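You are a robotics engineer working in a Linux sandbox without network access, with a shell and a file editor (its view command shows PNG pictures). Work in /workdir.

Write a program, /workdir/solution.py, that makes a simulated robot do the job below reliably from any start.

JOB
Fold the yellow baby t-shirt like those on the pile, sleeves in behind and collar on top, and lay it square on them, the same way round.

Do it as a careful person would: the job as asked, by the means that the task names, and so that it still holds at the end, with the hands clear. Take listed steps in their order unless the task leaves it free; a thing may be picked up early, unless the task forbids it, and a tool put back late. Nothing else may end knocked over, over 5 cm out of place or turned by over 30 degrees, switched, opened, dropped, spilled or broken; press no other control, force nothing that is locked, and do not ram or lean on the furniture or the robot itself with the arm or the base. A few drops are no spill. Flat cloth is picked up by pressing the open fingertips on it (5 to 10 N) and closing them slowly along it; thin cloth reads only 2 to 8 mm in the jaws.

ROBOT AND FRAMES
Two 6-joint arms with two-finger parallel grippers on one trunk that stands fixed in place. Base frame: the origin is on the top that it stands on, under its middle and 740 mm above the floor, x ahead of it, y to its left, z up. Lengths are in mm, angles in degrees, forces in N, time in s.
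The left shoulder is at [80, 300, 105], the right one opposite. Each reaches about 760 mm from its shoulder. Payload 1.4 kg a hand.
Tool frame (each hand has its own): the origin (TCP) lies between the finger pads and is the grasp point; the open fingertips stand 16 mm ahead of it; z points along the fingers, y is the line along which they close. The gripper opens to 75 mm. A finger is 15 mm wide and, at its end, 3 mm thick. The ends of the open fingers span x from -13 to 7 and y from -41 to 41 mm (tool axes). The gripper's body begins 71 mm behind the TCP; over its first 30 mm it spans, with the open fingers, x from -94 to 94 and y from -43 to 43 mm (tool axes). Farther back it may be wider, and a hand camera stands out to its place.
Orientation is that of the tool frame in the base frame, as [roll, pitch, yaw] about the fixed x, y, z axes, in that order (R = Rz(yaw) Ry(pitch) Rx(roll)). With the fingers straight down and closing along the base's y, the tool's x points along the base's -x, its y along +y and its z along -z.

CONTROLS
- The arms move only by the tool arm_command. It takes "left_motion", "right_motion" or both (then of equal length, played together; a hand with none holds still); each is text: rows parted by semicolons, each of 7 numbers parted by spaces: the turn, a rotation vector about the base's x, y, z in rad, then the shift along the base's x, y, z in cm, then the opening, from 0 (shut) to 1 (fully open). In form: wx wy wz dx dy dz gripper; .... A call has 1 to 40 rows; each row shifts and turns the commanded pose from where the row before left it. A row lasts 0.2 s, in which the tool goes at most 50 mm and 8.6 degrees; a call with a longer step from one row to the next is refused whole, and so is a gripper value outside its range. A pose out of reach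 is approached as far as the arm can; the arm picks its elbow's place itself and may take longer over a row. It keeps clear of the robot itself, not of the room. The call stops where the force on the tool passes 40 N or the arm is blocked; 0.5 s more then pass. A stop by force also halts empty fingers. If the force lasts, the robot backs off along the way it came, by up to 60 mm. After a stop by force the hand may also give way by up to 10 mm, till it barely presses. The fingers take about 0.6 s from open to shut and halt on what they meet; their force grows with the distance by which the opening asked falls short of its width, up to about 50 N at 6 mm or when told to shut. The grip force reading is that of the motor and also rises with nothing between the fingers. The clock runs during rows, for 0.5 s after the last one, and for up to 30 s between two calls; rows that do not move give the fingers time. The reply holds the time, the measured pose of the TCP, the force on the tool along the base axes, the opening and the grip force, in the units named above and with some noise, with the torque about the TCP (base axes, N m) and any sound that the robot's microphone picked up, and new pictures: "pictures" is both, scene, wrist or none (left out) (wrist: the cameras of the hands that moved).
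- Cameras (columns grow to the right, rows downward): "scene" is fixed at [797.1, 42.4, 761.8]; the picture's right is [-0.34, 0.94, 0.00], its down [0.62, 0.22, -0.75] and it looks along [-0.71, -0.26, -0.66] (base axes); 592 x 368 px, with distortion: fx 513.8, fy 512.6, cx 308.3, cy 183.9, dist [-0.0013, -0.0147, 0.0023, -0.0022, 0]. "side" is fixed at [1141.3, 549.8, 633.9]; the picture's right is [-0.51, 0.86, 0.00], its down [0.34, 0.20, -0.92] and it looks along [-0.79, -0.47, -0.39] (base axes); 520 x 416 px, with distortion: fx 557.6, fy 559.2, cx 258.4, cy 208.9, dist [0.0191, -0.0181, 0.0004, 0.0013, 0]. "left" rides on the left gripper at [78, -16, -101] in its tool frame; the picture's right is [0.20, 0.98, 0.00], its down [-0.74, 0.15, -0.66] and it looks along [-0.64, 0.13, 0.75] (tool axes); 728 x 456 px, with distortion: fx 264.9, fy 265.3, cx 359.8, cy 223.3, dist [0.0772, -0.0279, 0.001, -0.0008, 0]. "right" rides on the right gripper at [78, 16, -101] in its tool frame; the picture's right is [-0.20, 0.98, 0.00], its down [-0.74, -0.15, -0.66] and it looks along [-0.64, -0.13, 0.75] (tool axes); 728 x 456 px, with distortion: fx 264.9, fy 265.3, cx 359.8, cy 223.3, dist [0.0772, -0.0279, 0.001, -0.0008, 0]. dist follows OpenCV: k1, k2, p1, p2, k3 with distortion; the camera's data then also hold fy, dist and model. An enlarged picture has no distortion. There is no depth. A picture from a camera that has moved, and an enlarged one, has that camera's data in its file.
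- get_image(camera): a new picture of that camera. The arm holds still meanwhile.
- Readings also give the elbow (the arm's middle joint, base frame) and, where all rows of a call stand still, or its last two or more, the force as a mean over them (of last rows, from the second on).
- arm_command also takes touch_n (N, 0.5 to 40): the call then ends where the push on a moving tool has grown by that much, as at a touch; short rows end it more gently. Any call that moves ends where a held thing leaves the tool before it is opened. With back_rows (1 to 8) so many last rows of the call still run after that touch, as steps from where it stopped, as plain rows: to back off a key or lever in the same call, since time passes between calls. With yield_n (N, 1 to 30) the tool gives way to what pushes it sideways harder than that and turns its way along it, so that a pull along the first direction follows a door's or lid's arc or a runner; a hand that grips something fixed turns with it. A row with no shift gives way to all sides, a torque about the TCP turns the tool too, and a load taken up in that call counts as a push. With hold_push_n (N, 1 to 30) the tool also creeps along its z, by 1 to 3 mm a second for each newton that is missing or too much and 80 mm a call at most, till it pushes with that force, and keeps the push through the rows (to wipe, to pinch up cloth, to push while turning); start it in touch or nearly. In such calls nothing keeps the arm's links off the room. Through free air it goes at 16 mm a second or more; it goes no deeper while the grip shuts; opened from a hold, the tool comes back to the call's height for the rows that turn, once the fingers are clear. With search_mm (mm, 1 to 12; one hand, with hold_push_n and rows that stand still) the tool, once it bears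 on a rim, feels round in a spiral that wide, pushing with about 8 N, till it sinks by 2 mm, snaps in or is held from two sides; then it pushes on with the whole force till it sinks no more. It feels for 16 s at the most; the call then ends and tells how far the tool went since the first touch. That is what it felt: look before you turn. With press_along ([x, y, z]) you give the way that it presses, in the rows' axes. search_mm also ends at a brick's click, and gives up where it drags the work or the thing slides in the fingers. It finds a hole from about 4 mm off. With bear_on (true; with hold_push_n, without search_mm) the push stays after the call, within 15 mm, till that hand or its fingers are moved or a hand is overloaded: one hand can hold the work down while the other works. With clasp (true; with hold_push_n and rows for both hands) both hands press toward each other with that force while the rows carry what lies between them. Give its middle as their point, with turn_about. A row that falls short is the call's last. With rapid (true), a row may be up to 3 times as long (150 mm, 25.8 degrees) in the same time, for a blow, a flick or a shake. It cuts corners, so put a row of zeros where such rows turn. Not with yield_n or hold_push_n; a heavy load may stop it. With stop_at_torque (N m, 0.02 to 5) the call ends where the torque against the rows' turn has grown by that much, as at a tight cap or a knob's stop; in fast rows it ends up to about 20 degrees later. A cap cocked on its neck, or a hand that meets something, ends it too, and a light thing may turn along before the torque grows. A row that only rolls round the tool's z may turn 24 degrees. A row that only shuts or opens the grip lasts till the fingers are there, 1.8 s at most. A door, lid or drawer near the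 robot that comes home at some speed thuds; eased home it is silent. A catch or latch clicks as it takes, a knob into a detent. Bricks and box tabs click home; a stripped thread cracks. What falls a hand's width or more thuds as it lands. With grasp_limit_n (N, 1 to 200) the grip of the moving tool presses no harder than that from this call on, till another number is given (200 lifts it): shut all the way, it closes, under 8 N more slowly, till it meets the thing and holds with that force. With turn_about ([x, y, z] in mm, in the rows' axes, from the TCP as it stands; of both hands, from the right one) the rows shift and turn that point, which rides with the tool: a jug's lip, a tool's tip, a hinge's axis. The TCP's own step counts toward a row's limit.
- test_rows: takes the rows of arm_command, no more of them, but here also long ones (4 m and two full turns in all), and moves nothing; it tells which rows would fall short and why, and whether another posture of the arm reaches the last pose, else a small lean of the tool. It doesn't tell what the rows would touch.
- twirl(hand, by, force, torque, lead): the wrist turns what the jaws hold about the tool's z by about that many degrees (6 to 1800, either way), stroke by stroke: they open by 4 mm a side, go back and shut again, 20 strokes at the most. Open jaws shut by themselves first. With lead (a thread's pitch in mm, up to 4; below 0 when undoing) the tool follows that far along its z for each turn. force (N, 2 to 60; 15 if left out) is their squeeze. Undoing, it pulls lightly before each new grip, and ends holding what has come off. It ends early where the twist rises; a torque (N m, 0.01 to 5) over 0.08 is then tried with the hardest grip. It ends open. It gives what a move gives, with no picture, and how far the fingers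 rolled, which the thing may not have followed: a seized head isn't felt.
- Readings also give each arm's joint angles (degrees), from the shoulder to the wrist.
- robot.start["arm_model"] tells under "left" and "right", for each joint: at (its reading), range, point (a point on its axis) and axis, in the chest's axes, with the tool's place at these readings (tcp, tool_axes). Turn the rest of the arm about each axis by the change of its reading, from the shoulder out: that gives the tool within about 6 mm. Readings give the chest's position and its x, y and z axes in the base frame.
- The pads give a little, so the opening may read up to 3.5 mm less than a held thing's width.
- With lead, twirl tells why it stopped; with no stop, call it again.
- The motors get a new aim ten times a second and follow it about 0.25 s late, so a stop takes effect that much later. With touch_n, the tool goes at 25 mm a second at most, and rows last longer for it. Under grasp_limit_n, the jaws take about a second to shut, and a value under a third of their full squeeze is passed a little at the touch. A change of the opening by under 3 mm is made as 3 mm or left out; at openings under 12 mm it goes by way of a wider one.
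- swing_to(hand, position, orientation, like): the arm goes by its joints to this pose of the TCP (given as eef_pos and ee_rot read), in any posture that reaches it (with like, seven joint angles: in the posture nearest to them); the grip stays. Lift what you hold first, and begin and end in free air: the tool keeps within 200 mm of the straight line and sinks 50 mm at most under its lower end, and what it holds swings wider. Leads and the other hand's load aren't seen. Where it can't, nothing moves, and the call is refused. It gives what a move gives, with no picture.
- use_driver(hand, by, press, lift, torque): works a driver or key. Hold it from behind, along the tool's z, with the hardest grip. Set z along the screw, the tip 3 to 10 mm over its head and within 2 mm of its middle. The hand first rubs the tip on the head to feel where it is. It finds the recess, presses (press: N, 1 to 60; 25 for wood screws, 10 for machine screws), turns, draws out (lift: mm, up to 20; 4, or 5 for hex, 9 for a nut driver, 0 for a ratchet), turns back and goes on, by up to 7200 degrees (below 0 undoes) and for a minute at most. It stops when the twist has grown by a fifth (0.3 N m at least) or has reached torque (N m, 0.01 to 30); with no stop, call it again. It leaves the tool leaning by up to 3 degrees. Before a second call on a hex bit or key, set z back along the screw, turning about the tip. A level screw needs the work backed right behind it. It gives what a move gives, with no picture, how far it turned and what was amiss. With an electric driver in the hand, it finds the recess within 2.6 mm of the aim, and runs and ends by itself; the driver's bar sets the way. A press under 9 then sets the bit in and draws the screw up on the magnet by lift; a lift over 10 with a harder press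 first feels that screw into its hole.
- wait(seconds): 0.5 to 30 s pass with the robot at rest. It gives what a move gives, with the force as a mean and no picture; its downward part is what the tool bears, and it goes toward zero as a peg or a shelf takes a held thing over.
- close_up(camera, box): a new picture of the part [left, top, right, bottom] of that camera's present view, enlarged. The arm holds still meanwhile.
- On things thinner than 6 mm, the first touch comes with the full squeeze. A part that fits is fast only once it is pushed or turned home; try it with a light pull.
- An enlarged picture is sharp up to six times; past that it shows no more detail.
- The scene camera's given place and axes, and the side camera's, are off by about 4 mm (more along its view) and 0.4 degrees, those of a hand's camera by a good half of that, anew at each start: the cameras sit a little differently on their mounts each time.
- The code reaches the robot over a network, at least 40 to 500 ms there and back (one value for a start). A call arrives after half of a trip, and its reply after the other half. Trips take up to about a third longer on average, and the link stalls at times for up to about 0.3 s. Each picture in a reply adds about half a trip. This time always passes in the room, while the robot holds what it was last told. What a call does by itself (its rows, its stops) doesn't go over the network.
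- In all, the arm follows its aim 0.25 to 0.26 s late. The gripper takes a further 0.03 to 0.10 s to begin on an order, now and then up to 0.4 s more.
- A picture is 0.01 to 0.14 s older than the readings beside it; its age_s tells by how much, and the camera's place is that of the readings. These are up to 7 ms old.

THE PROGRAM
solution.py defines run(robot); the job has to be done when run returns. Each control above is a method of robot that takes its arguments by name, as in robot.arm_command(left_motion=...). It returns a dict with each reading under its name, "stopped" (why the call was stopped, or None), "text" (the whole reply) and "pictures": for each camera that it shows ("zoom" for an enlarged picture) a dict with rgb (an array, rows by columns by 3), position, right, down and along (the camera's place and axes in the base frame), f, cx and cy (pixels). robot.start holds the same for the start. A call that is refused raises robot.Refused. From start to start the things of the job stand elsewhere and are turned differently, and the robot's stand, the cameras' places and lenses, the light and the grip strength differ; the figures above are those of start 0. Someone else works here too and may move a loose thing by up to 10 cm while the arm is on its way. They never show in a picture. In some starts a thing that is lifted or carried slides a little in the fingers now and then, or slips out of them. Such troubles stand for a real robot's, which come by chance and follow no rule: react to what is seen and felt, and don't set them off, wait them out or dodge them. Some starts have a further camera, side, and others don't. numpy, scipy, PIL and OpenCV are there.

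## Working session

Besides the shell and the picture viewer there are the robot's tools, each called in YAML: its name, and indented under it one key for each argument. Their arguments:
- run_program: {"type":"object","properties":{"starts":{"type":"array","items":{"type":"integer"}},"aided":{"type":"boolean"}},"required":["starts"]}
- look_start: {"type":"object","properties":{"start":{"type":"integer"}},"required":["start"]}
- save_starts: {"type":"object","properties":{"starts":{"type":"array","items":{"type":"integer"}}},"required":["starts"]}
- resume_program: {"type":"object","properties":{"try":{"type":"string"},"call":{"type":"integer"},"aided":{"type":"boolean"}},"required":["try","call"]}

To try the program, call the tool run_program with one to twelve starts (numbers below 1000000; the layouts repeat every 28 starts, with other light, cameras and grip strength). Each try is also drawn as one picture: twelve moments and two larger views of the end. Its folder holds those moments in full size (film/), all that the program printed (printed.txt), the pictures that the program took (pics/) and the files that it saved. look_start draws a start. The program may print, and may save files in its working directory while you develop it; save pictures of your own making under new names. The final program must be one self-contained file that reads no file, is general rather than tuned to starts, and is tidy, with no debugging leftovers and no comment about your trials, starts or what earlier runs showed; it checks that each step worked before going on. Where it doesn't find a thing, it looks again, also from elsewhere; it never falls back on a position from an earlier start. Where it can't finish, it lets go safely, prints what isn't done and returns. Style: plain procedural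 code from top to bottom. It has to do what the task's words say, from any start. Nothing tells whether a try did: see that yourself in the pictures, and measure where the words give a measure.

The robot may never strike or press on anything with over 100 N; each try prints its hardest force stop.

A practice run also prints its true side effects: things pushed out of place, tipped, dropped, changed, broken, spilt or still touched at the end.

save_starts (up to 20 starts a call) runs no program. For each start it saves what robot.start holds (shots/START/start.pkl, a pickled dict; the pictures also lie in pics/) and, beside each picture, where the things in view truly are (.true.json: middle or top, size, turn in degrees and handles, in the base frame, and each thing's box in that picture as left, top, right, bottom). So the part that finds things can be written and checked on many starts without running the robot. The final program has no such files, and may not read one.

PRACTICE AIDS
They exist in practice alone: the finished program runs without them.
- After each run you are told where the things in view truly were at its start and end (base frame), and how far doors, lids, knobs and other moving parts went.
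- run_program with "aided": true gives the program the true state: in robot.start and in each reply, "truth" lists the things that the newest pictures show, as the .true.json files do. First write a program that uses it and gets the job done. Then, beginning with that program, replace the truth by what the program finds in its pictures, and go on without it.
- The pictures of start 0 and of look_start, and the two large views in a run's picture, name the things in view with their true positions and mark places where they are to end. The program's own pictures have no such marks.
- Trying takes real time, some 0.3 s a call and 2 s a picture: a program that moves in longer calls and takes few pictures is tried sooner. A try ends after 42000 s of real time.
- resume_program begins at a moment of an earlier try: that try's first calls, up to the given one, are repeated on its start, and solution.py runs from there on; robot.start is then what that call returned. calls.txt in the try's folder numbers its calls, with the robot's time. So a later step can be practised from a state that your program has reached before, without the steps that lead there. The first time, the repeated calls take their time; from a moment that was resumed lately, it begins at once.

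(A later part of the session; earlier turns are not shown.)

View /workdir/view/b.png

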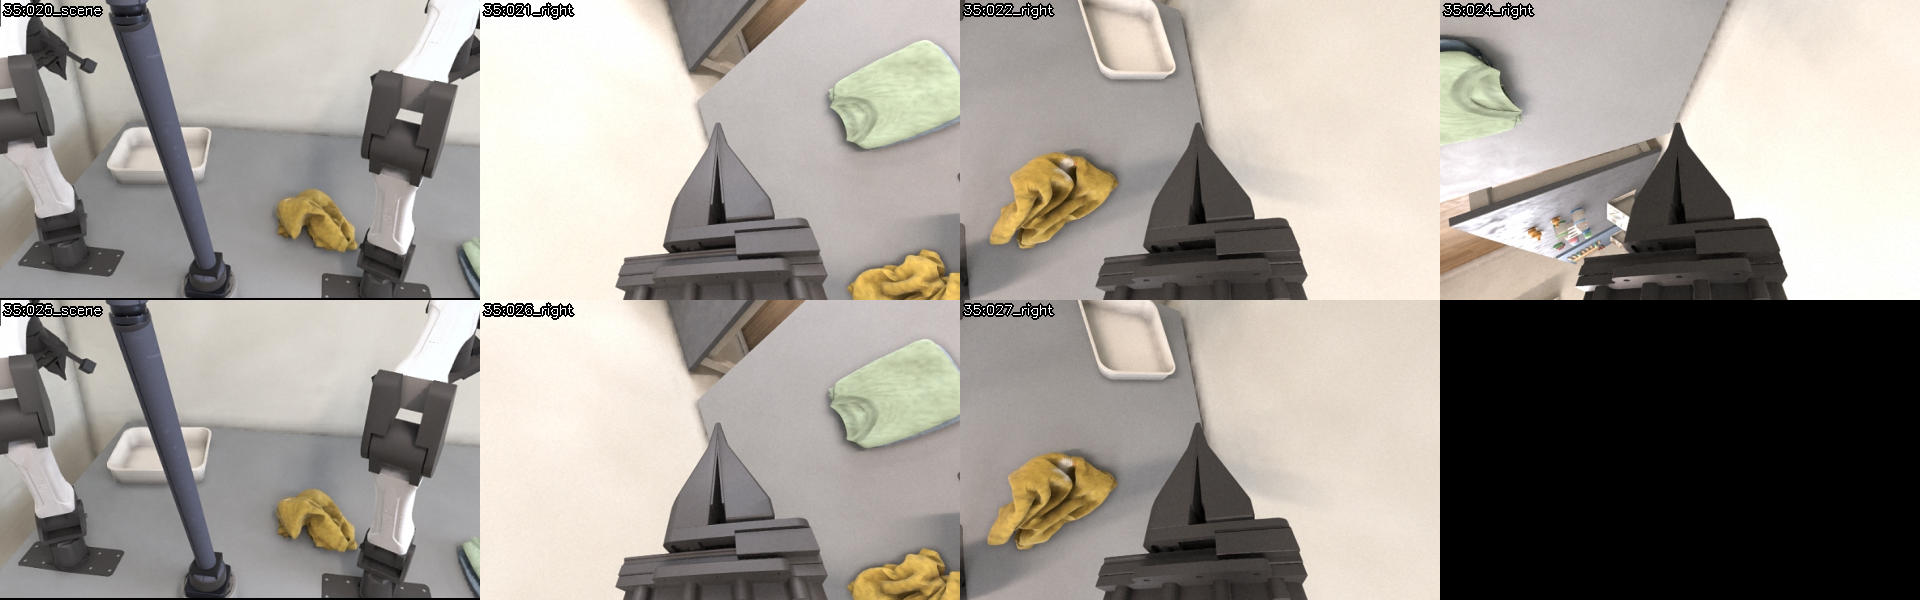

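```bash
cd /workdir && cat build.sh && wc -l src/*.py && cat src/fold.py
```

```text
#!/bin/bash
# build.sh part... : solution.py = library + parts
cd /workdir; (cd src; cat kin.py mot.py vis.py top.py fit.py act.py fold.py dbg.py "$@") > solution.py
  228 src/act.py
   51 src/dbg.py
    8 src/e23.py
    9 src/e24.py
   13 src/e25.py
   54 src/e26.py
   44 src/e26lib.py
   36 src/e27.py
   39 src/e28.py
   17 src/e29.py
   39 src/e30.py
  147 src/fit.py
  415 src/fold.py
  183 src/kin.py
   18 src/main0.py
  136 src/mot.py
    1 src/off6.py
    6 src/res.py
   96 src/top.py
  129 src/vis.py
 1669 total


# ---------------------------------------------------------------- looking

MOST_STEPS = 150
SURVEY = {"left": np.array([-27.0, 7.0, 33.0, 88.0, -30.0, -105.0]),
          "right": np.array([-6.0, -9.0, 63.0, 88.0, 52.0, 88.0])}
ASIDE = {"left": np.array([27.0, -32.0, 73.0, 92.0, -24.0, -105.0]),
         "right": np.array([-27.0, -19.0, 62.0, 92.0, -36.0, -105.0])}


def find_table():
    """Notes the table's grey in each hand's camera, and how far ahead it ends."""
    cameras = views_from(SURVEY)
    state["edge"] = min(map(table_edge, cameras))
    state["farthest"] += 150.0 * (state["edge"] < FARTHEST)
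    state["grey"] = {camera["hand"]: camera["grey"] for camera in cameras}
    say("EDGE", list(map(table_edge, cameras)))


def find_things(height=8.0):
    """Notes where the pile and the basket stand; gives the cameras that have looked, and the shirt's cells."""
    state["steps"] += 1
    if state["steps"] > MOST_STEPS:
        raise Failed("the t-shirt has not come out neatly folded on the pile, after many tries")
    for further in ([], [PARKED], [PARKED]):
        cameras, found = [], []
        for postures in (*further, ASIDE, SURVEY):
            views = views_from(postures) + ([look("scene")] if postures is PARKED else [])
            found += [(length(pile[0][0] - view["position"][:2]), pile) for view, pile in zip(views, map(pile_in, views)) if pile]
            cameras = views + cameras
        if found:
            state["pile"], state["pile size"] = min(found, key=lambda sight: sight[0])[1]
            say("  pile", state["pile"][0], heading(state["pile"][1][0]), state["pile size"])
        mask = shirt_mask(cameras, height)
        keep_cameras(cameras)
        if "pile" in state and mask.sum() > 6000:
            pile = box(state["pile"], *np.outer(state["pile size"] - 30.0, (-0.5, 0.5)))
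            state["clear"] = np.minimum(distance_to(pile) - 15.0, distance_to(np.any(list(map(basket_cells, cameras[2:4])), 0))).clip(0.0)
            return cameras, mask
    raise Failed("the yellow t-shirt is not to be seen" if "pile" in state else "the pile of folded shirts is not to be seen")


def lane(half):
    """The y about which something of this half width lies clear of pile and basket, and in reach of both hands."""
    taken = points_of(state["clear"] < 1.0)[:, 1]
    return np.clip(np.min(taken[taken > 0.0], initial=300.0) - 25.0 - half, -140.0, -50.0)


# ---------------------------------------------------------------- spreading the shirt out

def laying(spots, inwards, wide, apart, hang, end, line, run, **grip):
    """Lifts the shirt till it hangs, turns the spots' line, and draws it down over the length run to the frame end."""
    middle = np.mean(spots, 0)
    turn = wrap(line - heading(spots[0] - spots[-1])) * (len(spots) - 1)
    hub = out_of(end, (np.clip(into(end, middle)[0], 130.0, 200.0), 0.0))
    close, low = length(spots[0] - spots[-1]), min(hang, run - 20.0)
    way = [(0.85 * middle + 0.15 * hub, 80.0, 0.0, close, 0.0), ((middle + hub) / 2, 0.85 * hang, 0.4, close, 0.0),
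           (hub, hang + 30.0, 1.0, close, 0.0), (hub, hang + 30.0, 1.0, wide, 0.0)]
    way += [(out_of(end, (u, 0.0)), z, 1.0, apart, tilt) for u, z, tilt in (
        (run, hang + 15.0, 0.0), (0.75 * run, low - 40.0, 0.0), (40.0, 25.0, 10.0), (0.0, 14.0, 15.0))]
    return action(spots, inwards, [[stop(xy + gap / 2 * toward(heading(spot - middle) + share * turn), z, share * turn, tilt * end[1][0])
                                    for xy, z, share, gap, tilt in way] for spot in spots], BRUSH_OFF, **grip)


def aside():
    """Where a lay across the table ends, clear of the pile."""
    return frame_at((min(state["edge"] - 135.0, 310.0), lane(0.0) + 50.0), -90.0)


def spreadings(corners, edge, run, apart=None):
    """Ways to lay the shirt across the table by one corner, or toward the robot by two that are held that far apart."""
    spots, inwards = [point + (26.0 if edge else 14.0) * inward for point, inward, _ in corners], [inward for _, inward, _ in corners]
    if len(corners) == 1:
        ways = [(0.0, 0.0, 385.0, aside(), 0.0, run)]
    else:
        wide, spans = (apart, (apart, 0.88 * apart, 0.75 * apart)) if apart else (410.0, (330.0,))
        lines = sorted((90.0, -90.0), key=lambda line: abs(wrap(line - heading(spots[0] - spots[1]))))
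        ways = [(wide, gap, 250.0 if wide > 300.0 else 290.0, frame_at((x, lane(gap / 2 + 40.0)), 0.0), line, 520.0 - x)
                for gap in spans for x in (190.0, 205.0, 230.0) for line in lines]
    return (laying(spots, inwards, *way, slack=45.0 if edge else 90.0, thick=28.0, edge=edge) for way in ways)


def lay(plan, mask, layings):
    """Lays the shirt by the plan. Two hands first draw it taut and go on by the layings for that span, which is returned."""
    span, pair = 0.0, len(plan["jobs"]) == 2
    if not grab(plan, mask):
        return span
    if pair and carry(plan, 0, 3):
        move(paths_of(plan, stops_of(plan, 3, 4)), speed=8.0, touch_n=6.0)
        left, right = (p + axes @ FINGERTIPS for p, axes in map(pose, HANDS))
        span = length(left - right)
        say("  span", round(span))
        plan = replanned(plan, layings(0.96 * span))
    if plan:
        finish(plan, 4 * pair)
        state["held"] = [job["end"] for job in plan["jobs"].values()]
    else:
        let_go(HANDS)
    return span


def spread(mask):
    """Opens the shirt out: by two corners if they lie far apart, else by the one that hung lowest the last time."""
    middle = points_of(mask)[distance_to(~mask)[mask].argmax()]
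    held = state["held"] or [middle]
    corners = corners_of(mask & box(frame_at((0, 0), 0), (0, state["edge"]), (-900, 900)))
    corners = [corner for corner in corners if state["clear"][cell(corner[0])] > 15.0 and not floor_at(middle)]

    def farthest_from(places):
        return sorted(corners, key=lambda corner: 0.8 * max(corner[2], 70.0) - length(corner[0] - places).min())

    least = 240.0 if mask.sum() > 50000 else state["least"]
    pairs = [(first, second) for first in farthest_from(held)[:2] for second in farthest_from([first[0]])
             if length(first[0] - held).min() > 70.0 and length(first[0] - second[0]) > least]
    choices = itertools.product((430.0, 250.0), pairs + list(zip(farthest_from(held))), (True, False))
    for run, chosen, edge in (*choices, (250.0, [(middle, toward(0.0), 180.0)], False)):
        plan = first_plan(spreadings(chosen, edge, run))
        if plan:
            break
    else:
        raise Failed("the shirt is out of reach")
    say("SPREAD", [(c[0].round(), round(c[2])) for c in chosen], round(length(chosen[0][0] - chosen[-1][0])), edge, run)
    state["least"] = min(state["least"] - 20.0, 335.0) if len(chosen) == 1 else np.inf
    state["held"] = [point for point, _, _ in chosen]
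    if lay(plan, mask, partial(spreadings, chosen, edge, run)) > 320.0:
        state["least"] = 200.0


def folding_place(sleeve):
    """Where the hem is to lie for the shirt to be on the table, with this much room for its left sleeve, and near the robot's middle."""
    x = np.clip(state["edge"] - 315.0, 120.0, 170.0)
    outline = [(u, min(sleeve, HALF_WIDTH + 25.0)) for u in (0.0, 60.0, 120.0)] + [(u, sleeve) for u in (200.0, 250.0, 300.0)]
    free = [y for y in range(-135, -19, 5) if state["clear"][cell(np.add(outline, (x, y)))].min() > 15.0]
    return frame_at((x, max(free, default=-135.0)), 0.0)


def hem_layings(spots, hem, end, runs, apart=None):
    """Ways to lay the shirt by the corners of its hem, held that far apart, to the frame end."""
    return (laying(spots, [hem[1][0]] * 2, apart or 220.0, apart or 204.0, 303.0, end, heading(end[1][1]), run, slack=45.0) for run in runs)


def lay_by_hem(mask, hem, face_up):
    """Lays the shirt face down at the folding place or, where that needs too great a turn, part of the way round.

    Tells whether it was laid at the folding place.
    """
    spots = []
    for side in SIDES[::-1] if face_up else SIDES:
        v = side * (edge_at(mask, hem, 24.0, side) - 24.0)
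        spots.append(out_of(hem, (extent(mask, hem, 0, v)[0] + 22.0, v)))
    x, y = folding_place(200.0)[0]
    direct = partial(hem_layings, spots, hem, frame_at((max(x + 25.0, 158.0), min(y, -45.0)), 0.0), (368.0, 340.0))
    for layings in (direct, partial(hem_layings, spots, hem, aside(), (340.0, 290.0, 240.0, 190.0))):
        plan = first_plan(layings())
        if plan:
            say("HEM", hem[0], round(heading(hem[1][0])), "up" * int(face_up), "direct" if layings is direct else "turn", round(length(spots[0] - spots[1])))
            lay(plan, mask, layings)
            return layings is direct
    spread(mask)
    return False


def flat_frame(mask, hem):
    """The frame of the shirt if it lies flat with its sleeves out and its collar ahead, else None."""
    rows = np.array([30.0, 70.0, 110.0, 150.0])
    edges = np.array([extent(mask, hem, 1, u) for u in rows])
    slope, start = np.polyfit(rows, edges.mean(1), 1)
    frame = frame_at(out_of(hem, (0.0, start + 30.0 * slope)), heading(hem[1][0]) + np.degrees(slope) / 2)
    ends = [out_of(frame, (extent(mask, frame, 0, v)[1], v)) for v in (-85.0, -42.0, 0.0, 42.0, 85.0)]
    short = [(u - into(frame, end)[0]) * (end[0] < state["edge"] - 12.0) for u, end in zip((304, 325, 315, 325, 304), ends)]
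    sleeves = [(side * into(frame, points_of(mask))[:, 1]).max() for side in SIDES]
    say("  flat?", frame[0], round(heading(frame[1][0])), "widths", np.ptp(edges, axis=1), "short", np.array(short), "sleeves", np.array(sleeves))
    flat = np.ptp(edges, axis=1).min() > 2 * HALF_WIDTH - 12.0 and max(short) < 22.0 and min(sleeves) > 144.0
    return frame if flat and abs(heading(frame[1][0])) < 30.0 else None


def flatten():
    """Works on the shirt till it lies flat and face down; gives its cells and its frame."""
    lays_left, state["held"] = 0, []
    while True:
        cameras, mask = find_things()
        hem = hem_in(mask, state["held"])
        face_up = hem and is_face_up(cameras, mask, hem)
        frame = hem and not face_up and flat_frame(mask, hem)
        if frame:
            return mask, frame
        if hem and lays_left > 0:
            lays_left -= 1 + 2 * lay_by_hem(mask, hem, face_up)
        else:
            spread(mask)
            lays_left = 7


# ---------------------------------------------------------------- folding and stacking

PACKET = np.array([184.0, 154.0])  # the length and width to which the shirt is folded
STACKED = np.array([171.0, 160.0])  # and those that it then takes, like the shirts of the pile
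ROWS = {"body": np.array([20.0, 60.0, 100.0]), "sleeve": np.array([150.0, 195.0, 240.0, 280.0])}


def edges_of(mask, frame, side, parts=ROWS):
    return np.array([edge_at(mask, frame, u, side) for part in parts for u in ROWS[part]])


def followed(before, frame, side):
    """The shirt's cells and frame after a step that has left its hem and this side's edge as they were."""
    after, rows = find_things(9.0)[1], np.linspace(30.0, 170.0, 6)
    now = frame[0] + points_of(after).mean(0) - points_of(before).mean(0), frame[1]
    for _ in range(3):
        ahead = np.percentile(into(now, points_of(after))[:, 0], 2) - np.percentile(into(frame, points_of(before))[:, 0], 2)
        slope, start = np.polyfit(rows, [side * (edge_at(after, now, u + ahead, side) - edge_at(before, frame, u, side)) for u in rows], 1)
        now = frame_at(out_of(now, (ahead, start)), heading(now[1][0]) + np.degrees(slope))
    say("  edges", now[0], round(heading(now[1][0]), 1), edges_of(after, now, 1.0), edges_of(after, now, -1.0))
    return after, now


def placed(mask, frame, sleeve):
    """Slides the shirt by its leading edge to the folding place, unless it lies near enough; gives its cells and frame."""
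    for attempt in range(2):
        place = folding_place(sleeve)
        (x, y), turn = frame[0] - place[0], heading(frame[1][0])
        if max(frame[0][0] - 125.0, x + 8.0) > 0.0 and x < 15.0 and min(-50.0 - place[0][1], -20.0) < y < 12.0 and abs(turn) < 7.0:
            break
        y += 3.0 * turn
        grips = itertools.product((55.0, 235.0), [-np.sign(y)]) if abs(y) > abs(x) else itertools.product([25.0 if x > 0 else 250.0], SIDES)
        spots = [(u, side * min(edge_at(mask, frame, u, side) - 20.0, HALF_WIDTH + 15.0)) for u, side in grips]
        say("SLIDE", place[0], np.array(spots).ravel())
        slide(mask, out_of(frame, spots), out_of(place, spots))
        mask, frame = followed(mask, frame, -1.0)
    return mask, frame


def side_folds(mask, frame, side, parts, pull=0.0):
    """Ways to turn these parts of one side onto the back, the sleeve farther by pull."""
    rows, out = np.arange(172.0, 300.0, 8.0), side * frame[1][1]
    edges = np.array([edge_at(mask, frame, u, side) for u in rows])
    cuff = min(np.average(rows, weights=np.maximum(edges - edges.max() + 30.0, 0.0)) + 14.0, 256.0)
    for low, opening in itertools.product((32.0, 52.0), (40.0, 30.0)):
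        near, far = edge_at(mask, frame, low, side) - 16.0, edge_at(mask, frame, cuff, side) - 20.0
        end = 212.0 - pull - far
        arches = {"body": (low, near, 0.0, [(near - 10, 20, 5), (near - 20, 29, 20), (near / 2 + 20, 32, 35), (58, 30, 42), (57, 23, 48), (60, 16, 50)]),
                  "sleeve": (cuff, far, 0.14, [(far - 12, 22, 0), (far - 24, 34, 0), ((far - 24 + end) / 2, 32 + 0.15 * (far - end), 0),
                                               (end, 38, 10), (end - 4, 30, 25), (end - 2, 22, 35)])}
        spots, ways = [], []
        for u, start, slant, arch in map(arches.get, parts):
            spots.append(out_of(frame, (u, side * start)))
            ways.append([stop(out_of(frame, (u + slant * (v - start), side * v)), z, 0.0, tilt * out) for v, z, tilt in arch])
        yield action(spots, [-out, -out], ways, SIDE_OFF, opening, slack=30.0)


def crease_seen(hand, frame, side):
    """How far from the shirt's middle the hand that holds a sleeve sees the shoulder's crease."""
    camera = look(hand)
    cloth, seen = cloth_in(camera, 22.0)
    edges = {u: edge_at(largest(cloth), frame, u, side) for u in (195.0, 220.0, 245.0, 270.0) if cloth.any()}
    keep_views("held", [camera], frame=frame, side=side)
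    say("  held", np.array(list(edges.values())), [int(seen[cell(out_of(frame, (u, side * (v + 5.0))))]) for u, v in edges.items()])
    return np.mean([v for u, v in edges.items() if v > 55.0 and seen[cell(out_of(frame, (u, side * (v + 5.0))))]] or 0.0)


def fold_side(mask, frame, side, parts):
    """Turns these parts of one side onto the back, drawing the sleeve on till the shoulder is seen to be narrow enough."""
    folds = partial(side_folds, mask, frame, side)
    plan = first_plan(folds(parts), 90.0, [HANDS[::-int(side)][-len(parts):]]) or first_plan(folds(parts), 90.0)
    if not plan:
        parts = parts[-1:]
        plan = first_plan(folds(parts))
    say("SIDE", side, plan and [(h, parts[j["number"]]) for h, j in plan["jobs"].items()])
    if not plan or not grab(plan, mask):
        return
    hand, pull = max(plan["jobs"], key=lambda hand: plan["jobs"][hand]["number"]), 0.0
    for attempt in range(2 if carry(plan, 0, 4) and "sleeve" in parts else 0):
        excess = crease_seen(hand, frame, side) - PACKET[1] / 2
        if excess < 5.0:
            break
        pull += min(1.5 * excess, 25.0)
        plan = replanned(plan, folds(parts, pull)) or plan
        move(paths_of(plan, stops_of(plan, 3, 4)))
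    finish(plan, 4)


def half_folds(mask, frame):
    """Ways to turn the hem of the narrowed shirt over onto its shoulders."""
    hem, chest = extent(mask, frame, 1, 28.0), extent(mask, frame, 1, 250.0)
    collar = np.clip(into(frame, points_of(mask))[:, 0].max(), SHIRT_LENGTH - 15.0, SHIRT_LENGTH + 3.0)
    for inset in (24.0, 17.0, 11.0):
        spots, ways = [], []
        for v in hem + [inset, -inset]:
            start = extent(mask, frame, 0, v)[0] + 24.0
            end = 2 * (collar - PACKET[0]) - 22.0 - start
            spots.append(out_of(frame, (start, v)))
            arch = [(0.02, 0.2, 0.0), (0.14, 0.4, 0.0), (0.5, 0.47, 5.0), (0.78, 0.39, 15.0), (0.94, 0.26, 25.0), (1.0, 0.14, 35.0)]
            ways.append([stop(out_of(frame, (start + share * (end - start), v + share * (chest - hem).mean())),
                              rise * (end - start), 0.0, -tilt * frame[1][0]) for share, rise, tilt in arch])
        yield action(spots, [frame[1][0]] * 2, ways, LIFT_OFF, opening=48.0, slack=35.0, thick=18.0)


def fold(mask, frame):
    """Folds the flat shirt into a packet that lies face down; gives its cells and frame, or None if a fold went wrong."""
    for side in SIDES:
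        for attempt in range(3):
            parts = [part for part, most in (("body", 100.0), ("sleeve", 128.0)) if edges_of(mask, frame, side, [part]).max() > most]
            if not parts:
                break
            if len(parts) == 2:
                mask, frame = placed(mask, frame, edges_of(mask, frame, 1.0).max() + 35.0 * (side > 0))
            fold_side(mask, frame, side, parts)
            mask, frame = followed(mask, frame, -side)
        if np.abs(edges_of(mask, frame, side) - PACKET[1] / 2).max() > 22.0:
            return None
    for attempt in range(3):
        slope, start = np.polyfit(np.concatenate(list(ROWS.values())), (edges_of(mask, frame, 1.0) - edges_of(mask, frame, -1.0)) / 2, 1)
        frame = frame_at(out_of(frame, (0.0, start)), heading(frame[1][0]) + np.degrees(slope))
        plan = first_plan(half_folds(mask, frame))
        say("HALF", into(frame, points_of(mask))[:, 0].max())
        if plan and grab(plan, mask):
            finish(plan)
            return find_things(18.0)[1], frame
        mask, frame = followed(mask, frame, 1.0)
    return None


def packet_in(mask, way):
    """The frame in the middle of a packet's closed end that points about this way, its length and width, and how well it fills them."""
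    middle, _, turn = cv2.minAreaRect(points_of(mask).astype(np.float32))
    frame = frame_at(middle, turn + 90.0 * np.round(wrap(way - turn) / 90.0))
    frame = fitted_box(2.0 * mask - 1.0, np.sqrt(12.0) * into(frame, points_of(mask)).std(0), frame)
    size = np.ptp(np.percentile(into(frame, points_of(mask)), [0.2, 99.8], axis=0), axis=0)
    return (out_of(frame, (extent(mask, frame, 0, 0.0)[0], 0.0)), frame[1]), size, mask.sum() / size.prod()


def turnings(mask, packet, long, goal, over):
    """Ways to lift a packet by the corners of its closed end and to lay it, turned over or not, with its collar ahead in goal."""
    turn = wrap(heading(goal[1][0]) - heading(packet[1][0]) + 180.0 * over)
    corners = extent(mask, packet, 1, 35.0) + [24.0, -24.0]
    spots = out_of(packet, [(extent(mask, packet, 0, v)[0] + 32.0, v) for v in corners])
    floor = floor_at(goal[0])
    for hover in (110.0, 95.0, 80.0, 65.0, 50.0, 35.0):
        end = 28.0 + hover / 9.0 - long / 2
        way = [(out_of(packet, (u, corners.mean())), floor_at(spots[0]) + z, 0.0, 0.0) for u, z in ((35.0, 100.0), (70.0, long + 15.0))]
        way += [(out_of(goal, (a, 0.0)), floor + z, turn, tilt) for a, z, tilt in (
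            (hover - 45.0, long - 5.0, 0.0), (hover - 8.0, 125.0, 10.0), (hover, 90.0, 15.0),
            (0.65 * hover + 0.35 * end, 88.0, 25.0), (0.25 * hover + 0.75 * end, 62.0, 30.0), (end, 24.0, 40.0))]
        ways = [[stop(xy + v * toward(heading(packet[1][1]) + turned), z, turned, tilt * goal[1][0]) for xy, z, turned, tilt in way]
                for v in corners - corners.mean()]
        yield action(spots, [packet[1][0]] * 2, ways, SLIP_OFF, opening=56.0, slack=8.0, thick=30.0)


def haulings(packet, long, goal):
    """Ways for one hand to draw a packet by its closed end, like a trailer, round a bow and then straight up onto the pile."""
    shares, tongue = np.linspace(0.0, 1.0, 13), 100.0
    for straight in (230.0, 200.0, 170.0):
        tails = [out_of(packet, (32.0 + tongue, 0.0)), out_of(goal, (straight, 0.0))]
        bow = CubicHermiteSpline([0.0, 1.0], tails, -length(tails[1] - tails[0]) * np.array([packet[1][0], goal[1][0]]))
        places = bow(shares) + tongue * unit(bow(shares, 1))
        turns = np.unwrap(wrap(heading(-bow(shares, 1)) - heading(packet[1][0])), period=360.0)
        heights = np.interp(length(places - goal[0]), (170.0, 260.0), (PILE_HEIGHT + 45.0, 35.0))
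        way = [*map(stop, places, heights, turns)] + [stop(out_of(goal, (a - long / 2, 0.0)), PILE_HEIGHT + z, turns[-1], tilt * goal[1][0])
                                                      for a, z, tilt in ((80.0, 42.0, 15.0), (34.0, 26.0, 30.0))]
        yield action(places[:1], [packet[1][0]], [way], SLIP_OFF, opening=56.0, slack=8.0, thick=30.0)


def pile_has_moved():
    """Looks at what shows of the pile, and notes its new place if that differs."""
    views = [pile_cells(look(name)) for name in ("scene", *HANDS)]
    votes = sum(weight * (2.0 * found - seen) for weight, (found, seen) in zip((0.3, 1.0, 1.0), views))
    pile = fitted_box(votes, state["pile size"], state["pile"], 15.0)
    say("  pile now", pile[0], heading(pile[1][0]), [int(found.sum()) for found, _ in views])
    moved = length(pile[0] - state["pile"][0]) > 15.0
    if moved:
        state["pile"] = pile
    return moved


def stack(mask, frame):
    """Brings the packet, which lies face down, onto the pile; tells whether it ends there neat and square, with its collar on top."""
    packet, size, fill = packet_in(mask, heading(frame[1][0]))
    long, face_down = max(size[0], SHIRT_LENGTH - 4.0 - into(frame, packet[0])[0]), True
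    for attempt in range(6):
        say("PACKET", packet[0], heading(packet[1][0]), size, long, fill)
        if fill < 0.8 or np.abs(size - (PACKET + STACKED) / 2).max() > 32.0:
            return False
        plan = direct = first_plan(turnings(mask, packet, long, state["pile"], face_down))
        if not plan and face_down:
            plan = first_plan(turnings(mask, packet, long, frame_at((300.0, lane(110.0)), 165.0), True))
        elif not plan:
            plan = first_plan(haulings(packet, long, state["pile"]))
        if not plan:
            say("NO STACK PLAN")
            return False
        way, place = heading(packet[1][0]), packet[0]
        if grab(plan, mask):
            if direct and carry(plan, 0, 3) and pile_has_moved():
                plan = replanned(plan, turnings(mask, packet, long, state["pile"], face_down)) or plan
                move(paths_of(plan, stops_of(plan, 2, 3)[-1:]))
            finish(plan, 3 * bool(direct))
            job = next(iter(plan["jobs"].values()))
            way, place, face_down = way + job["stops"][-1, 3] + 180.0 * face_down, job["end"], False
        floor = floor_at(place + 50.0 * toward(way))
        cameras, mask = find_things(floor + 18.0)
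        packet, size, fill = packet_in(mask, way)
        if not face_down:
            long = size[0]
            collar, clear = collar_in(cameras, mask, floor + 25.0, [heading(packet[1][0])])
            edges = np.percentile(into(state["pile"], points_of(mask)), [0.2, 99.8], axis=0)
            askew = wrap(heading(packet[1][0]) - heading(state["pile"][1][0]))
            say("RESULT", edges.T.ravel(), "turn", askew, size, fill, "collar", into(packet, collar[0]), clear)
            keep(None, mask)
            zoom(at(points_of(mask).mean(0), floor + 10), 200)
            if clear < CLEAR_COLLAR or abs(into(packet, collar[0])[1]) > 22.0:
                return False
            if fill > 0.85 and abs(askew) < 9.0 and np.abs(edges - np.outer((-0.5, 0.5), STACKED)).max() < 18.0:
                return True
    return False
```

```bash
cd /workdir && cat src/act.py src/mot.py
```

```text
# ---------------------------------------------------------------- planning a pinch and a carry

SCOOP = 0.2  # this tilt for each mm of cloth sets the outer finger on the table while the inner one is on the cloth
PINCH = 2  # the number of the stop at which the fingers close
# Releases, as steps of (back against the hand's tilt, up, share of that tilt, opening).
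BRUSH_OFF = (0.0, 0.0, 1.0, 24.0), (8.0, 2.0, 1.0, 40.0), (18.0, 10.0, 0.6, 56.0), (8.0, 70.0, 0.6, 56.0)
SLIP_OFF = (0.0, 0.0, 1.0, 24.0), (0.0, 2.0, 1.0, 30.0), (7.0, 10.0, 1.0, 36.0), (35.0, 55.0, 1.0, 36.0)
LIFT_OFF = (0.0, 0.0, 1.0, 16.0), (0.0, 2.0, 1.0, 26.0), (3.0, 10.0, 1.0, 28.0), (15.0, 55.0, 0.7, 32.0)
SIDE_OFF = (0.0, 0.0, 1.0, 14.0), (2.0, 2.0, 1.0, 20.0), (14.0, 12.0, 1.0, 22.0), (30.0, 55.0, 0.7, 26.0)
STAND_OFF = (0.0, 0.0, 1.0, 0.0), (0.0, 5.0, 1.0, 0.0), (0.0, 20.0, 1.0, 0.0), (0.0, 75.0, 1.0, 0.0)


def stop(xy, z, turn=0.0, tilt=(0.0, 0.0)):
    """A place of the fingertips, with the hand's turn since the pinch and its wished tilt."""
    return [xy[0], xy[1], z, turn, *tilt]


def floor_at(spot):
    return PILE_HEIGHT * (np.abs(into(state["pile"], spot)) < state["pile size"] / 2).all()


def action(spots, inwards, ways, release, opening=44.0, slack=25.0, thick=10.0, edge=True):
    """A job for each spot: pinch there, closing along inward give or take slack, carry along the stops of way, and release.

    With edge the inner finger is set on the spot; without, the fingers close on it from the two sides.
    """
    stops = [np.array([stop(spot, floor_at(spot) + z) for spot in spots]) for z in (thick + 65.0, thick + 14.0, 0.0, 14.0)]
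    marks = [PINCH]
    for goal in np.swapaxes(np.array(ways, float), 0, 1):
        count = max(length((goal - stops[-1])[:, :3]).max() / 110.0, np.abs(goal - stops[-1])[:, 3].max() / 25.0)
        stops += list(np.linspace(stops[-1], goal, int(count) + 2)[1:])
        marks.append(len(stops) - 1)
    openings = np.r_[opening * (np.arange(len(stops)) <= PINCH), [step[3] for step in release]]
    stops += [goal + [stop(-back * unit(tilt), rise, 0.0, (share - 1.0) * tilt) for tilt in goal[:, 4:]] for back, rise, share, _ in release]
    return [dict(number=i, spot=np.asarray(spots[i], float), end=goal[i, :2], inward=unit(inwards[i]), stops=own, marks=marks,
                 opening=opening, openings=openings, slack=slack, thick=thick, edge=edge) for i, own in enumerate(np.swapaxes(stops, 0, 1))]


def yaw_for(hand, job, sense):
    way = bearing(hand, job["spot"])
    return way + wrap(heading(job["inward"]) - 90.0 * (sense + 1 - job["edge"]) - way)


def slant_of(sense, angles):
    yaw, lean, tilt = np.moveaxis(angles, -1, 0)
    return lean[..., None] * toward(yaw) + sense * tilt[..., None] * toward(yaw + 90.0)


def route_for(job, sense, angles):
    """A hand's places and axes for its (yaw, lean, tilt) at each stop."""
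    axes = tool_axes(angles[..., 0], slant_of(sense, angles))
    places = tcp_for(job["stops"][:, :3], axes, job["openings"])
    places[..., :PINCH + 1, :2] -= sense * toward(angles[..., :PINCH + 1, 0] + 90.0) * job["edge"] * job["opening"] / 2.0
    return places, axes


def awkwardness(hand, job, sense, angles):
    stops, (yaw, lean, tilt) = job["stops"], np.moveaxis(angles, -1, 0)
    twist = yaw - stops[:, 3]
    steady = np.r_[0.3, 1.0, 1.5, 0.3, np.full(len(stops) - 5, 0.12)]
    return np.concatenate([0.02 * lean, 0.02 * tilt, 0.05 * lean[..., [PINCH]],
                           0.15 * ((slant_of(sense, angles) * unit(stops[:, 4:])).sum(-1) - length(stops[:, 4:])),
                           0.08 * (yaw[..., [PINCH]] - yaw_for(hand, job, sense)), 0.05 * (twist[..., -8:] - twist[..., [PINCH]]),
                           *(steady * np.diff(angle) for angle in (twist, lean, tilt))], -1)


def planned(jobs, senses):
    """The plan for these jobs of the hands with the least awkward angles that leave the arms room, or None."""
    count = len(next(iter(jobs.values()))["stops"])
    if len(jobs) == 2 and unit((jobs["left"]["stops"] - jobs["right"]["stops"])[:, :2])[:, 1].min() < -0.75:
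        return None
    start, free = np.zeros((2, count, len(jobs), 3))
    for i, (hand, job) in enumerate(jobs.items()):
        ways, yaw = bearing(hand, job["stops"]), yaw_for(hand, job, senses[i])
        if abs(yaw - ways[PINCH]) > 112.0 + job["slack"]:
            return None
        rolls = np.clip(yaw + job["stops"][:, 3] - ways, -100.0, 100.0)
        start[:, i], free[:, i] = np.c_[ways + rolls, 20.0 * toward(-rolls) * [1.0, senses[i]]], (100.0, 80.0, 80.0)
        start[PINCH, i], free[PINCH, i] = (yaw, 0.0, SCOOP * job["thick"] * job["edge"]), (job["slack"], 45.0, 0.1)

    def routes(x):
        return {hand: route_for(jobs[hand], senses[i], x.reshape(*x.shape[:-1], *start.shape)[..., i, :]) for i, hand in enumerate(jobs)}

    def room(x):
        own, balls = zip(*(room_for(hand, *route) for hand, route in routes(x).items()))
        apart = gaps(*balls, *(arm_balls(hand, PARKED[hand]) for hand in HANDS if hand not in jobs))
        return np.concatenate([*own, (apart - APART) / 2.0], -1)

    def cramped(x):
        return 2.0 * np.maximum(0.0, 5.5 - room(x))

    def awkward(x):
        angles = x.reshape(*x.shape[:-1], *start.shape)
        return np.concatenate([awkwardness(hand, jobs[hand], senses[i], angles[..., i, :]) for i, hand in enumerate(jobs)], -1)

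    def slopes(x):
        by_stop = cramped(x + 0.01 * np.tile(np.eye(start[0].size), count)) - cramped(x)
        return np.vstack([block_diag(*np.moveaxis(by_stop, 0, -1)), (awkward(x + 0.01 * np.eye(len(x))) - awkward(x)).T]) / 0.01

    fit = least_squares(lambda x: np.r_[cramped(x).ravel(), awkward(x)], start.ravel(), slopes,
                        ((start - free).ravel(), (start + free).ravel()), ftol=3e-3, max_nfev=40)
    note_why(list(jobs), senses, round(fit.cost), room(fit.x).min(1).round(), room(fit.x).argmin(1))
    for hand, (places, axes) in routes(fit.x).items():
        tips = places[PINCH] + (FINGERTIPS + np.outer(SIDES, [0.0, jobs[hand]["opening"] / 2, 0.0])) @ axes[PINCH].T
        if clear_of_things(tips).min() < 15.0 and not floor_at(jobs[hand]["spot"]):
            return None
    return dict(cost=fit.cost, jobs=jobs, senses=senses, routes=routes(fit.x)) if room(fit.x).min() > 1.5 else None


def first_plan(actions, most=np.inf, orders=None):
    """The best plan, with the hands in one of these orders or in any, for the first of these actions that has one; else None."""
    for jobs in actions:
        plans = [planned(dict(zip(hands, jobs)), senses) for hands in orders or itertools.permutations(HANDS, len(jobs))
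                 for senses in itertools.product(SIDES, repeat=len(jobs))]
        plans = [plan for plan in plans if plan and plan["cost"] < most]
        if plans:
            return min(plans, key=lambda plan: plan["cost"])
    return None


def replanned(plan, actions):
    """The plan for the first of these actions that the hands can do with the same grips; else None."""
    plans = (planned({hand: jobs[job["number"]] for hand, job in plan["jobs"].items()}, plan["senses"]) for jobs in actions)
    return next(filter(None, plans), None)


# ---------------------------------------------------------------- pinching and carrying

def holds(hand):
    return width(hand) > 1.0 and state["last"][hand + "_grip_force"] > 3.5


def let_go(hands):
    poses = {hand: pose(hand) for hand in hands}
    move({hand: [(p + (rise + 22.0 * abs(axes[2, 1])) * UP, axes, 44.0) for rise in (0.0, 2.0, 30.0)] for hand, (p, axes) in poses.items()})


def pinch(jobs, routes, deeper):
    """Presses the open fingertips on the cloth and closes them along it."""
    def over(hand, shift):
        places, axes = routes[hand]
        return places[PINCH] + shift + at(deeper * jobs[hand]["inward"], 0.0), axes[PINCH], jobs[hand]["opening"]

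    if not (move({hand: [over(hand, (job["thick"] + 14.0) * UP)] for hand, job in jobs.items()})
            and move({hand: [over(hand, at(0.8 * lag(hand), z)) for z in (14.0, 0.0)] for hand in jobs})):
        return
    rows = {}
    for hand, job in jobs.items():
        wide, count = job["opening"], round(job["opening"] / 12.0)
        along = at(routes[hand][1][PINCH, :, 1], 0.0)
        along *= 1.0 if along[:2] @ job["inward"] > 0 else -1.0
        rows[hand] = [(np.zeros(3), 0.5 * along * side, wide) for side in (-1, 1) * 2]
        rows[hand] += [(np.zeros(3), (0.45 * wide / count if job["edge"] and i < count else 1.2 * (-1) ** i) * along,
                        max(0.0, 1.0 - (i + 1) / count) * wide) for i in range(count + 1)]
    if not send(rows, hold_push_n=9.0, press_along=[0, 0, -1]):
        move({hand: [(pose(hand)[0] + rise * UP, pose(hand)[1], 0.0) for rise in (1.0, 2.0, 3.0)] for hand in jobs})


def approach(plan, mask):
    """Goes over the plan's spots; tells whether the shirt still lies as in mask."""
    jobs = plan["jobs"].values()
    keep(plan, mask)
    goals = {hand: joints_for(hand, places[0], axes[0])[0] for hand, (places, axes) in plan["routes"].items()}
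    cameras = views_from({**PARKED, **goals}, max(job["opening"] for job in jobs))
    height = floor_at(points_of(mask).mean(0)) + 0.6 * max(job["thick"] for job in jobs)
    state["moved"] = has_moved(mask, cameras, height) and not state.get("moved")
    say("MOVED" * int(state["moved"]))
    return not state["moved"]


def grab(plan, mask):
    """Pinches the plan's spots; tells whether all hands hold."""
    jobs, routes = plan["jobs"], plan["routes"]
    if not approach(plan, mask):
        return False
    for deeper in (0.0, 5.0, -3.0):
        pinch(jobs, routes, deeper)
        jobs = {hand: job for hand, job in jobs.items() if not holds(hand)}
        if not jobs:
            return True
        say("MISSED", *jobs)
        let_go(jobs)
    let_go(routes)
    return False


def stops_of(plan, first, last):
    """The numbers of the stops that lead from one stop of the action's way to another; 0 is the pinch."""
    marks = next(iter(plan["jobs"].values()))["marks"]
    return list(range(marks[first] + 1, marks[last] + 1))


def paths_of(plan, numbers):
    return {hand: [(places[i], axes[i], plan["jobs"][hand]["openings"][i]) for i in numbers] for hand, (places, axes) in plan["routes"].items()}


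def carry(plan, first=0, last=-1):
    """Carries the cloth along a part of the way, also if some of it slips out; tells whether all hands still hold it."""
    routes, numbers = plan["routes"], stops_of(plan, first, last)
    for attempt in range(4):
        if not numbers or move(paths_of(plan, numbers)):
            return all(map(holds, routes))
        nearest = np.argmin(sum(length(places[numbers] - pose(hand)[0]) for hand, (places, _) in routes.items()))
        numbers = numbers[nearest + 1:]
    return False


def finish(plan, first=0):
    """Carries the cloth to the end of the way and lets go; tells whether it was held till then."""
    held = carry(plan, first)
    if not move(paths_of(plan, range(-4, 0))):
        let_go(plan["routes"])
    say("  held", held)
    return held


def slide(mask, spots, ends):
    """Presses the shut fingers on two spots of the shirt and slides it over the table till they are at ends."""
    plan = first_plan([action(spots, ends - spots, [[stop(end, 0.0)] for end in ends], STAND_OFF, 0.0, slack=90.0, edge=False)])
    if plan and approach(plan, mask):
        move(paths_of(plan, [PINCH - 1]))
        move(paths_of(plan, [PINCH]))
        if move(paths_of(plan, [PINCH] * 4 + [-4]), speed=14.0, hold_push_n=5.0, press_along=[0, 0, -1]):
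            move(paths_of(plan, [-2, -1]))
        else:
            let_go(HANDS)


# ---------------------------------------------------------------- moving

PARKED = {"left": np.array([25.0, -20.0, 75.0, 85.0, 0.0, -40.0]),
          "right": np.array([-25.0, -20.0, 75.0, 85.0, 0.0, 40.0])}
JAW = 75.0
APART = 14.0  # the least gap between the two arms


def offset(hand, p, axes, sign):
    """The pose to which the joints' offsets (sign 1) or their reverse (sign -1) take this one."""
    q = joints_for(hand, p, axes)[0]
    points, turns = arm_points(hand, np.array([q, q + sign * state["errors"][hand][JOINT_OFFSETS]]))
    return p + points[1, -1] - points[0, -1], turns[1] @ turns[0].T @ axes


def as_read(hand, p, axes):
    p, axes = offset(hand, p, axes, -1)
    return p - state["errors"][hand][FOOT_SHIFT], axes


def reading(hand, reply=None):
    reply = reply or state["last"]
    return (np.array(reply[hand + "_eef_pos"], float),
            Rotation.from_euler("xyz", reply[hand + "_ee_rot"], degrees=True).as_matrix())


def pose(hand, reply=None):
    p, axes = reading(hand, reply)
    return offset(hand, p + state["errors"][hand][FOOT_SHIFT], axes, 1)


def lag(hand):
    """From where the hand has come to rest to where it is commanded."""
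    return state["aim"][hand][0] - reading(hand)[0]


def joints(hand):
    return joints_for(hand, *pose(hand))[0]


def width(hand):
    return state["last"][hand + "_width"]


def begin(robot):
    state.clear()
    state.update(robot=robot, last=robot.start, farthest=FARTHEST, clear=np.full(CELLS, 999.0), grey={}, held=[], least=np.inf, steps=0)
    state["errors"] = {hand: 0.0 * USUAL_ERRORS for hand in HANDS}
    state["aim"] = {hand: reading(hand) for hand in HANDS}
    state["opening"] = {hand: JAW if width(hand) > 20 else 0.0 for hand in HANDS}


def send(rows, **options):
    """Plays each hand's rows of (turn, shift, opening); tells whether all of them ran."""
    text = {hand + "_motion": "; ".join(" ".join("%.4f" % v for v in [*turn, *(shift / 10.0), opening / JAW])
                                        for turn, shift, opening in steps) for hand, steps in rows.items()}
    reply = state["last"] = state["robot"].arm_command(**text, **options)
    whole = not reply["stopped"] and "out of reach" not in reply["text"]
    for hand, steps in rows.items():
        p, axes = state["aim"][hand]
        for turn, shift, opening in steps:
            p, axes = p + shift, Rotation.from_rotvec(turn).as_matrix() @ axes
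        if "hold_push_n" in options:
            p = at(p, reading(hand)[0][2] - 5.0)
        state["aim"][hand] = (p, axes) if whole else reading(hand)
        state["opening"][hand] = opening if whole or width(hand) > 12.0 else 0.0
    log(rows, options, reply)
    return whole


def move(paths, speed=48.0, rest=0, pictures="none", **options):
    """Takes each hand through its (position, axes, opening); both reach their n-th one together."""
    turn_step = 0.0029 * max(speed, 50.0)
    now = dict(state["aim"])
    rows = {hand: [] for hand in paths}
    for goals in zip(*paths.values()):
        legs = {}
        for hand, (p, axes, opening) in zip(paths, goals):
            p, axes = as_read(hand, p, axes)
            legs[hand] = turn_between(now[hand][1], axes), p - now[hand][0], opening
            now[hand] = p, axes
        count = max(max(length(turn) / turn_step, length(shift) / speed) for turn, shift, _ in legs.values())
        count = max(1, int(np.ceil(count)))
        for hand, (turn, shift, opening) in legs.items():
            rows[hand] += [(turn / count, shift / count, opening)] * count
    for steps in rows.values():
        steps += [(np.zeros(3), np.zeros(3), steps[-1][2])] * rest
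    total = len(next(iter(rows.values())))
    if speed > 50.0:
        options["rapid"] = True
    return all(send({hand: steps[first:first + 40] for hand, steps in rows.items()},
                    pictures=pictures if first + 40 >= total else "none", **options) for first in range(0, total, 40))


def sweep(stations):
    """The joint angles of both arms in small steps through these stations."""
    steps = {hand: [] for hand in HANDS}
    for start, end in zip(stations, stations[1:]):
        longest = 0.0
        for hand in HANDS:
            points, axes = arm_points(hand, np.linspace(start[hand], end[hand], 9))
            turns = Rotation.from_matrix(axes[1:] @ np.swapaxes(axes[:-1], 1, 2)).magnitude()
            longest = max(longest, 8 * length(np.diff(points[:, -1], axis=0)).max() / 85.0, 8 * turns.max() / 0.24)
        for hand in HANDS:
            steps[hand] += list(np.linspace(start[hand], end[hand], int(longest) + 2)[1:])
    return {hand: np.array(q) for hand, q in steps.items()}


def swing_path(goals):
    """A way for both arms to these joint angles (a hand with none stays) that keeps them clear of each other."""
    start = {hand: joints(hand) for hand in HANDS}
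    end = {**start, **goals}
    detours = [[], *([{**start, hand: end[hand]}] for hand in HANDS), *([{**start, hand: PARKED[hand]},
               {**end, hand: PARKED[hand]}] for hand in HANDS), [PARKED]]
    found = []
    for detour in detours:
        steps = sweep([start, *detour, end])
        apart = gaps(*(arm_balls(hand, steps[hand]) for hand in HANDS)).min(-1)
        found.append((min(apart.min() - min(apart[-1], APART + 6.0), 0.0), -len(apart), steps))
    steps = max(found, key=lambda way: way[:2])[2]
    return {hand: [(points[-1], axes) for points, axes in zip(*arm_points(hand, steps[hand]))] for hand in HANDS}


def swing(goals, opening=0.0, **options):
    """Moves the arms through free air to these joint angles, and sets the opening at the end."""
    for attempt in range(4):
        paths = {hand: [(*step, opening if i >= len(path) - 3 else state["opening"][hand]) for i, step in enumerate(path)]
                 for hand, path in swing_path(goals).items()}
        if move(paths, speed=100.0, **options):
            return
        for hand in HANDS:
            points, axes = arm_points(hand, joints(hand) + [7.0 * SIDE[hand], -1.5 * attempt, -2.0, 0.0, 0.0, 0.0])
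            move({hand: [(points[-1], axes, JAW / 2)]})
    raise Failed("the arms do not get to where they are sent")
```

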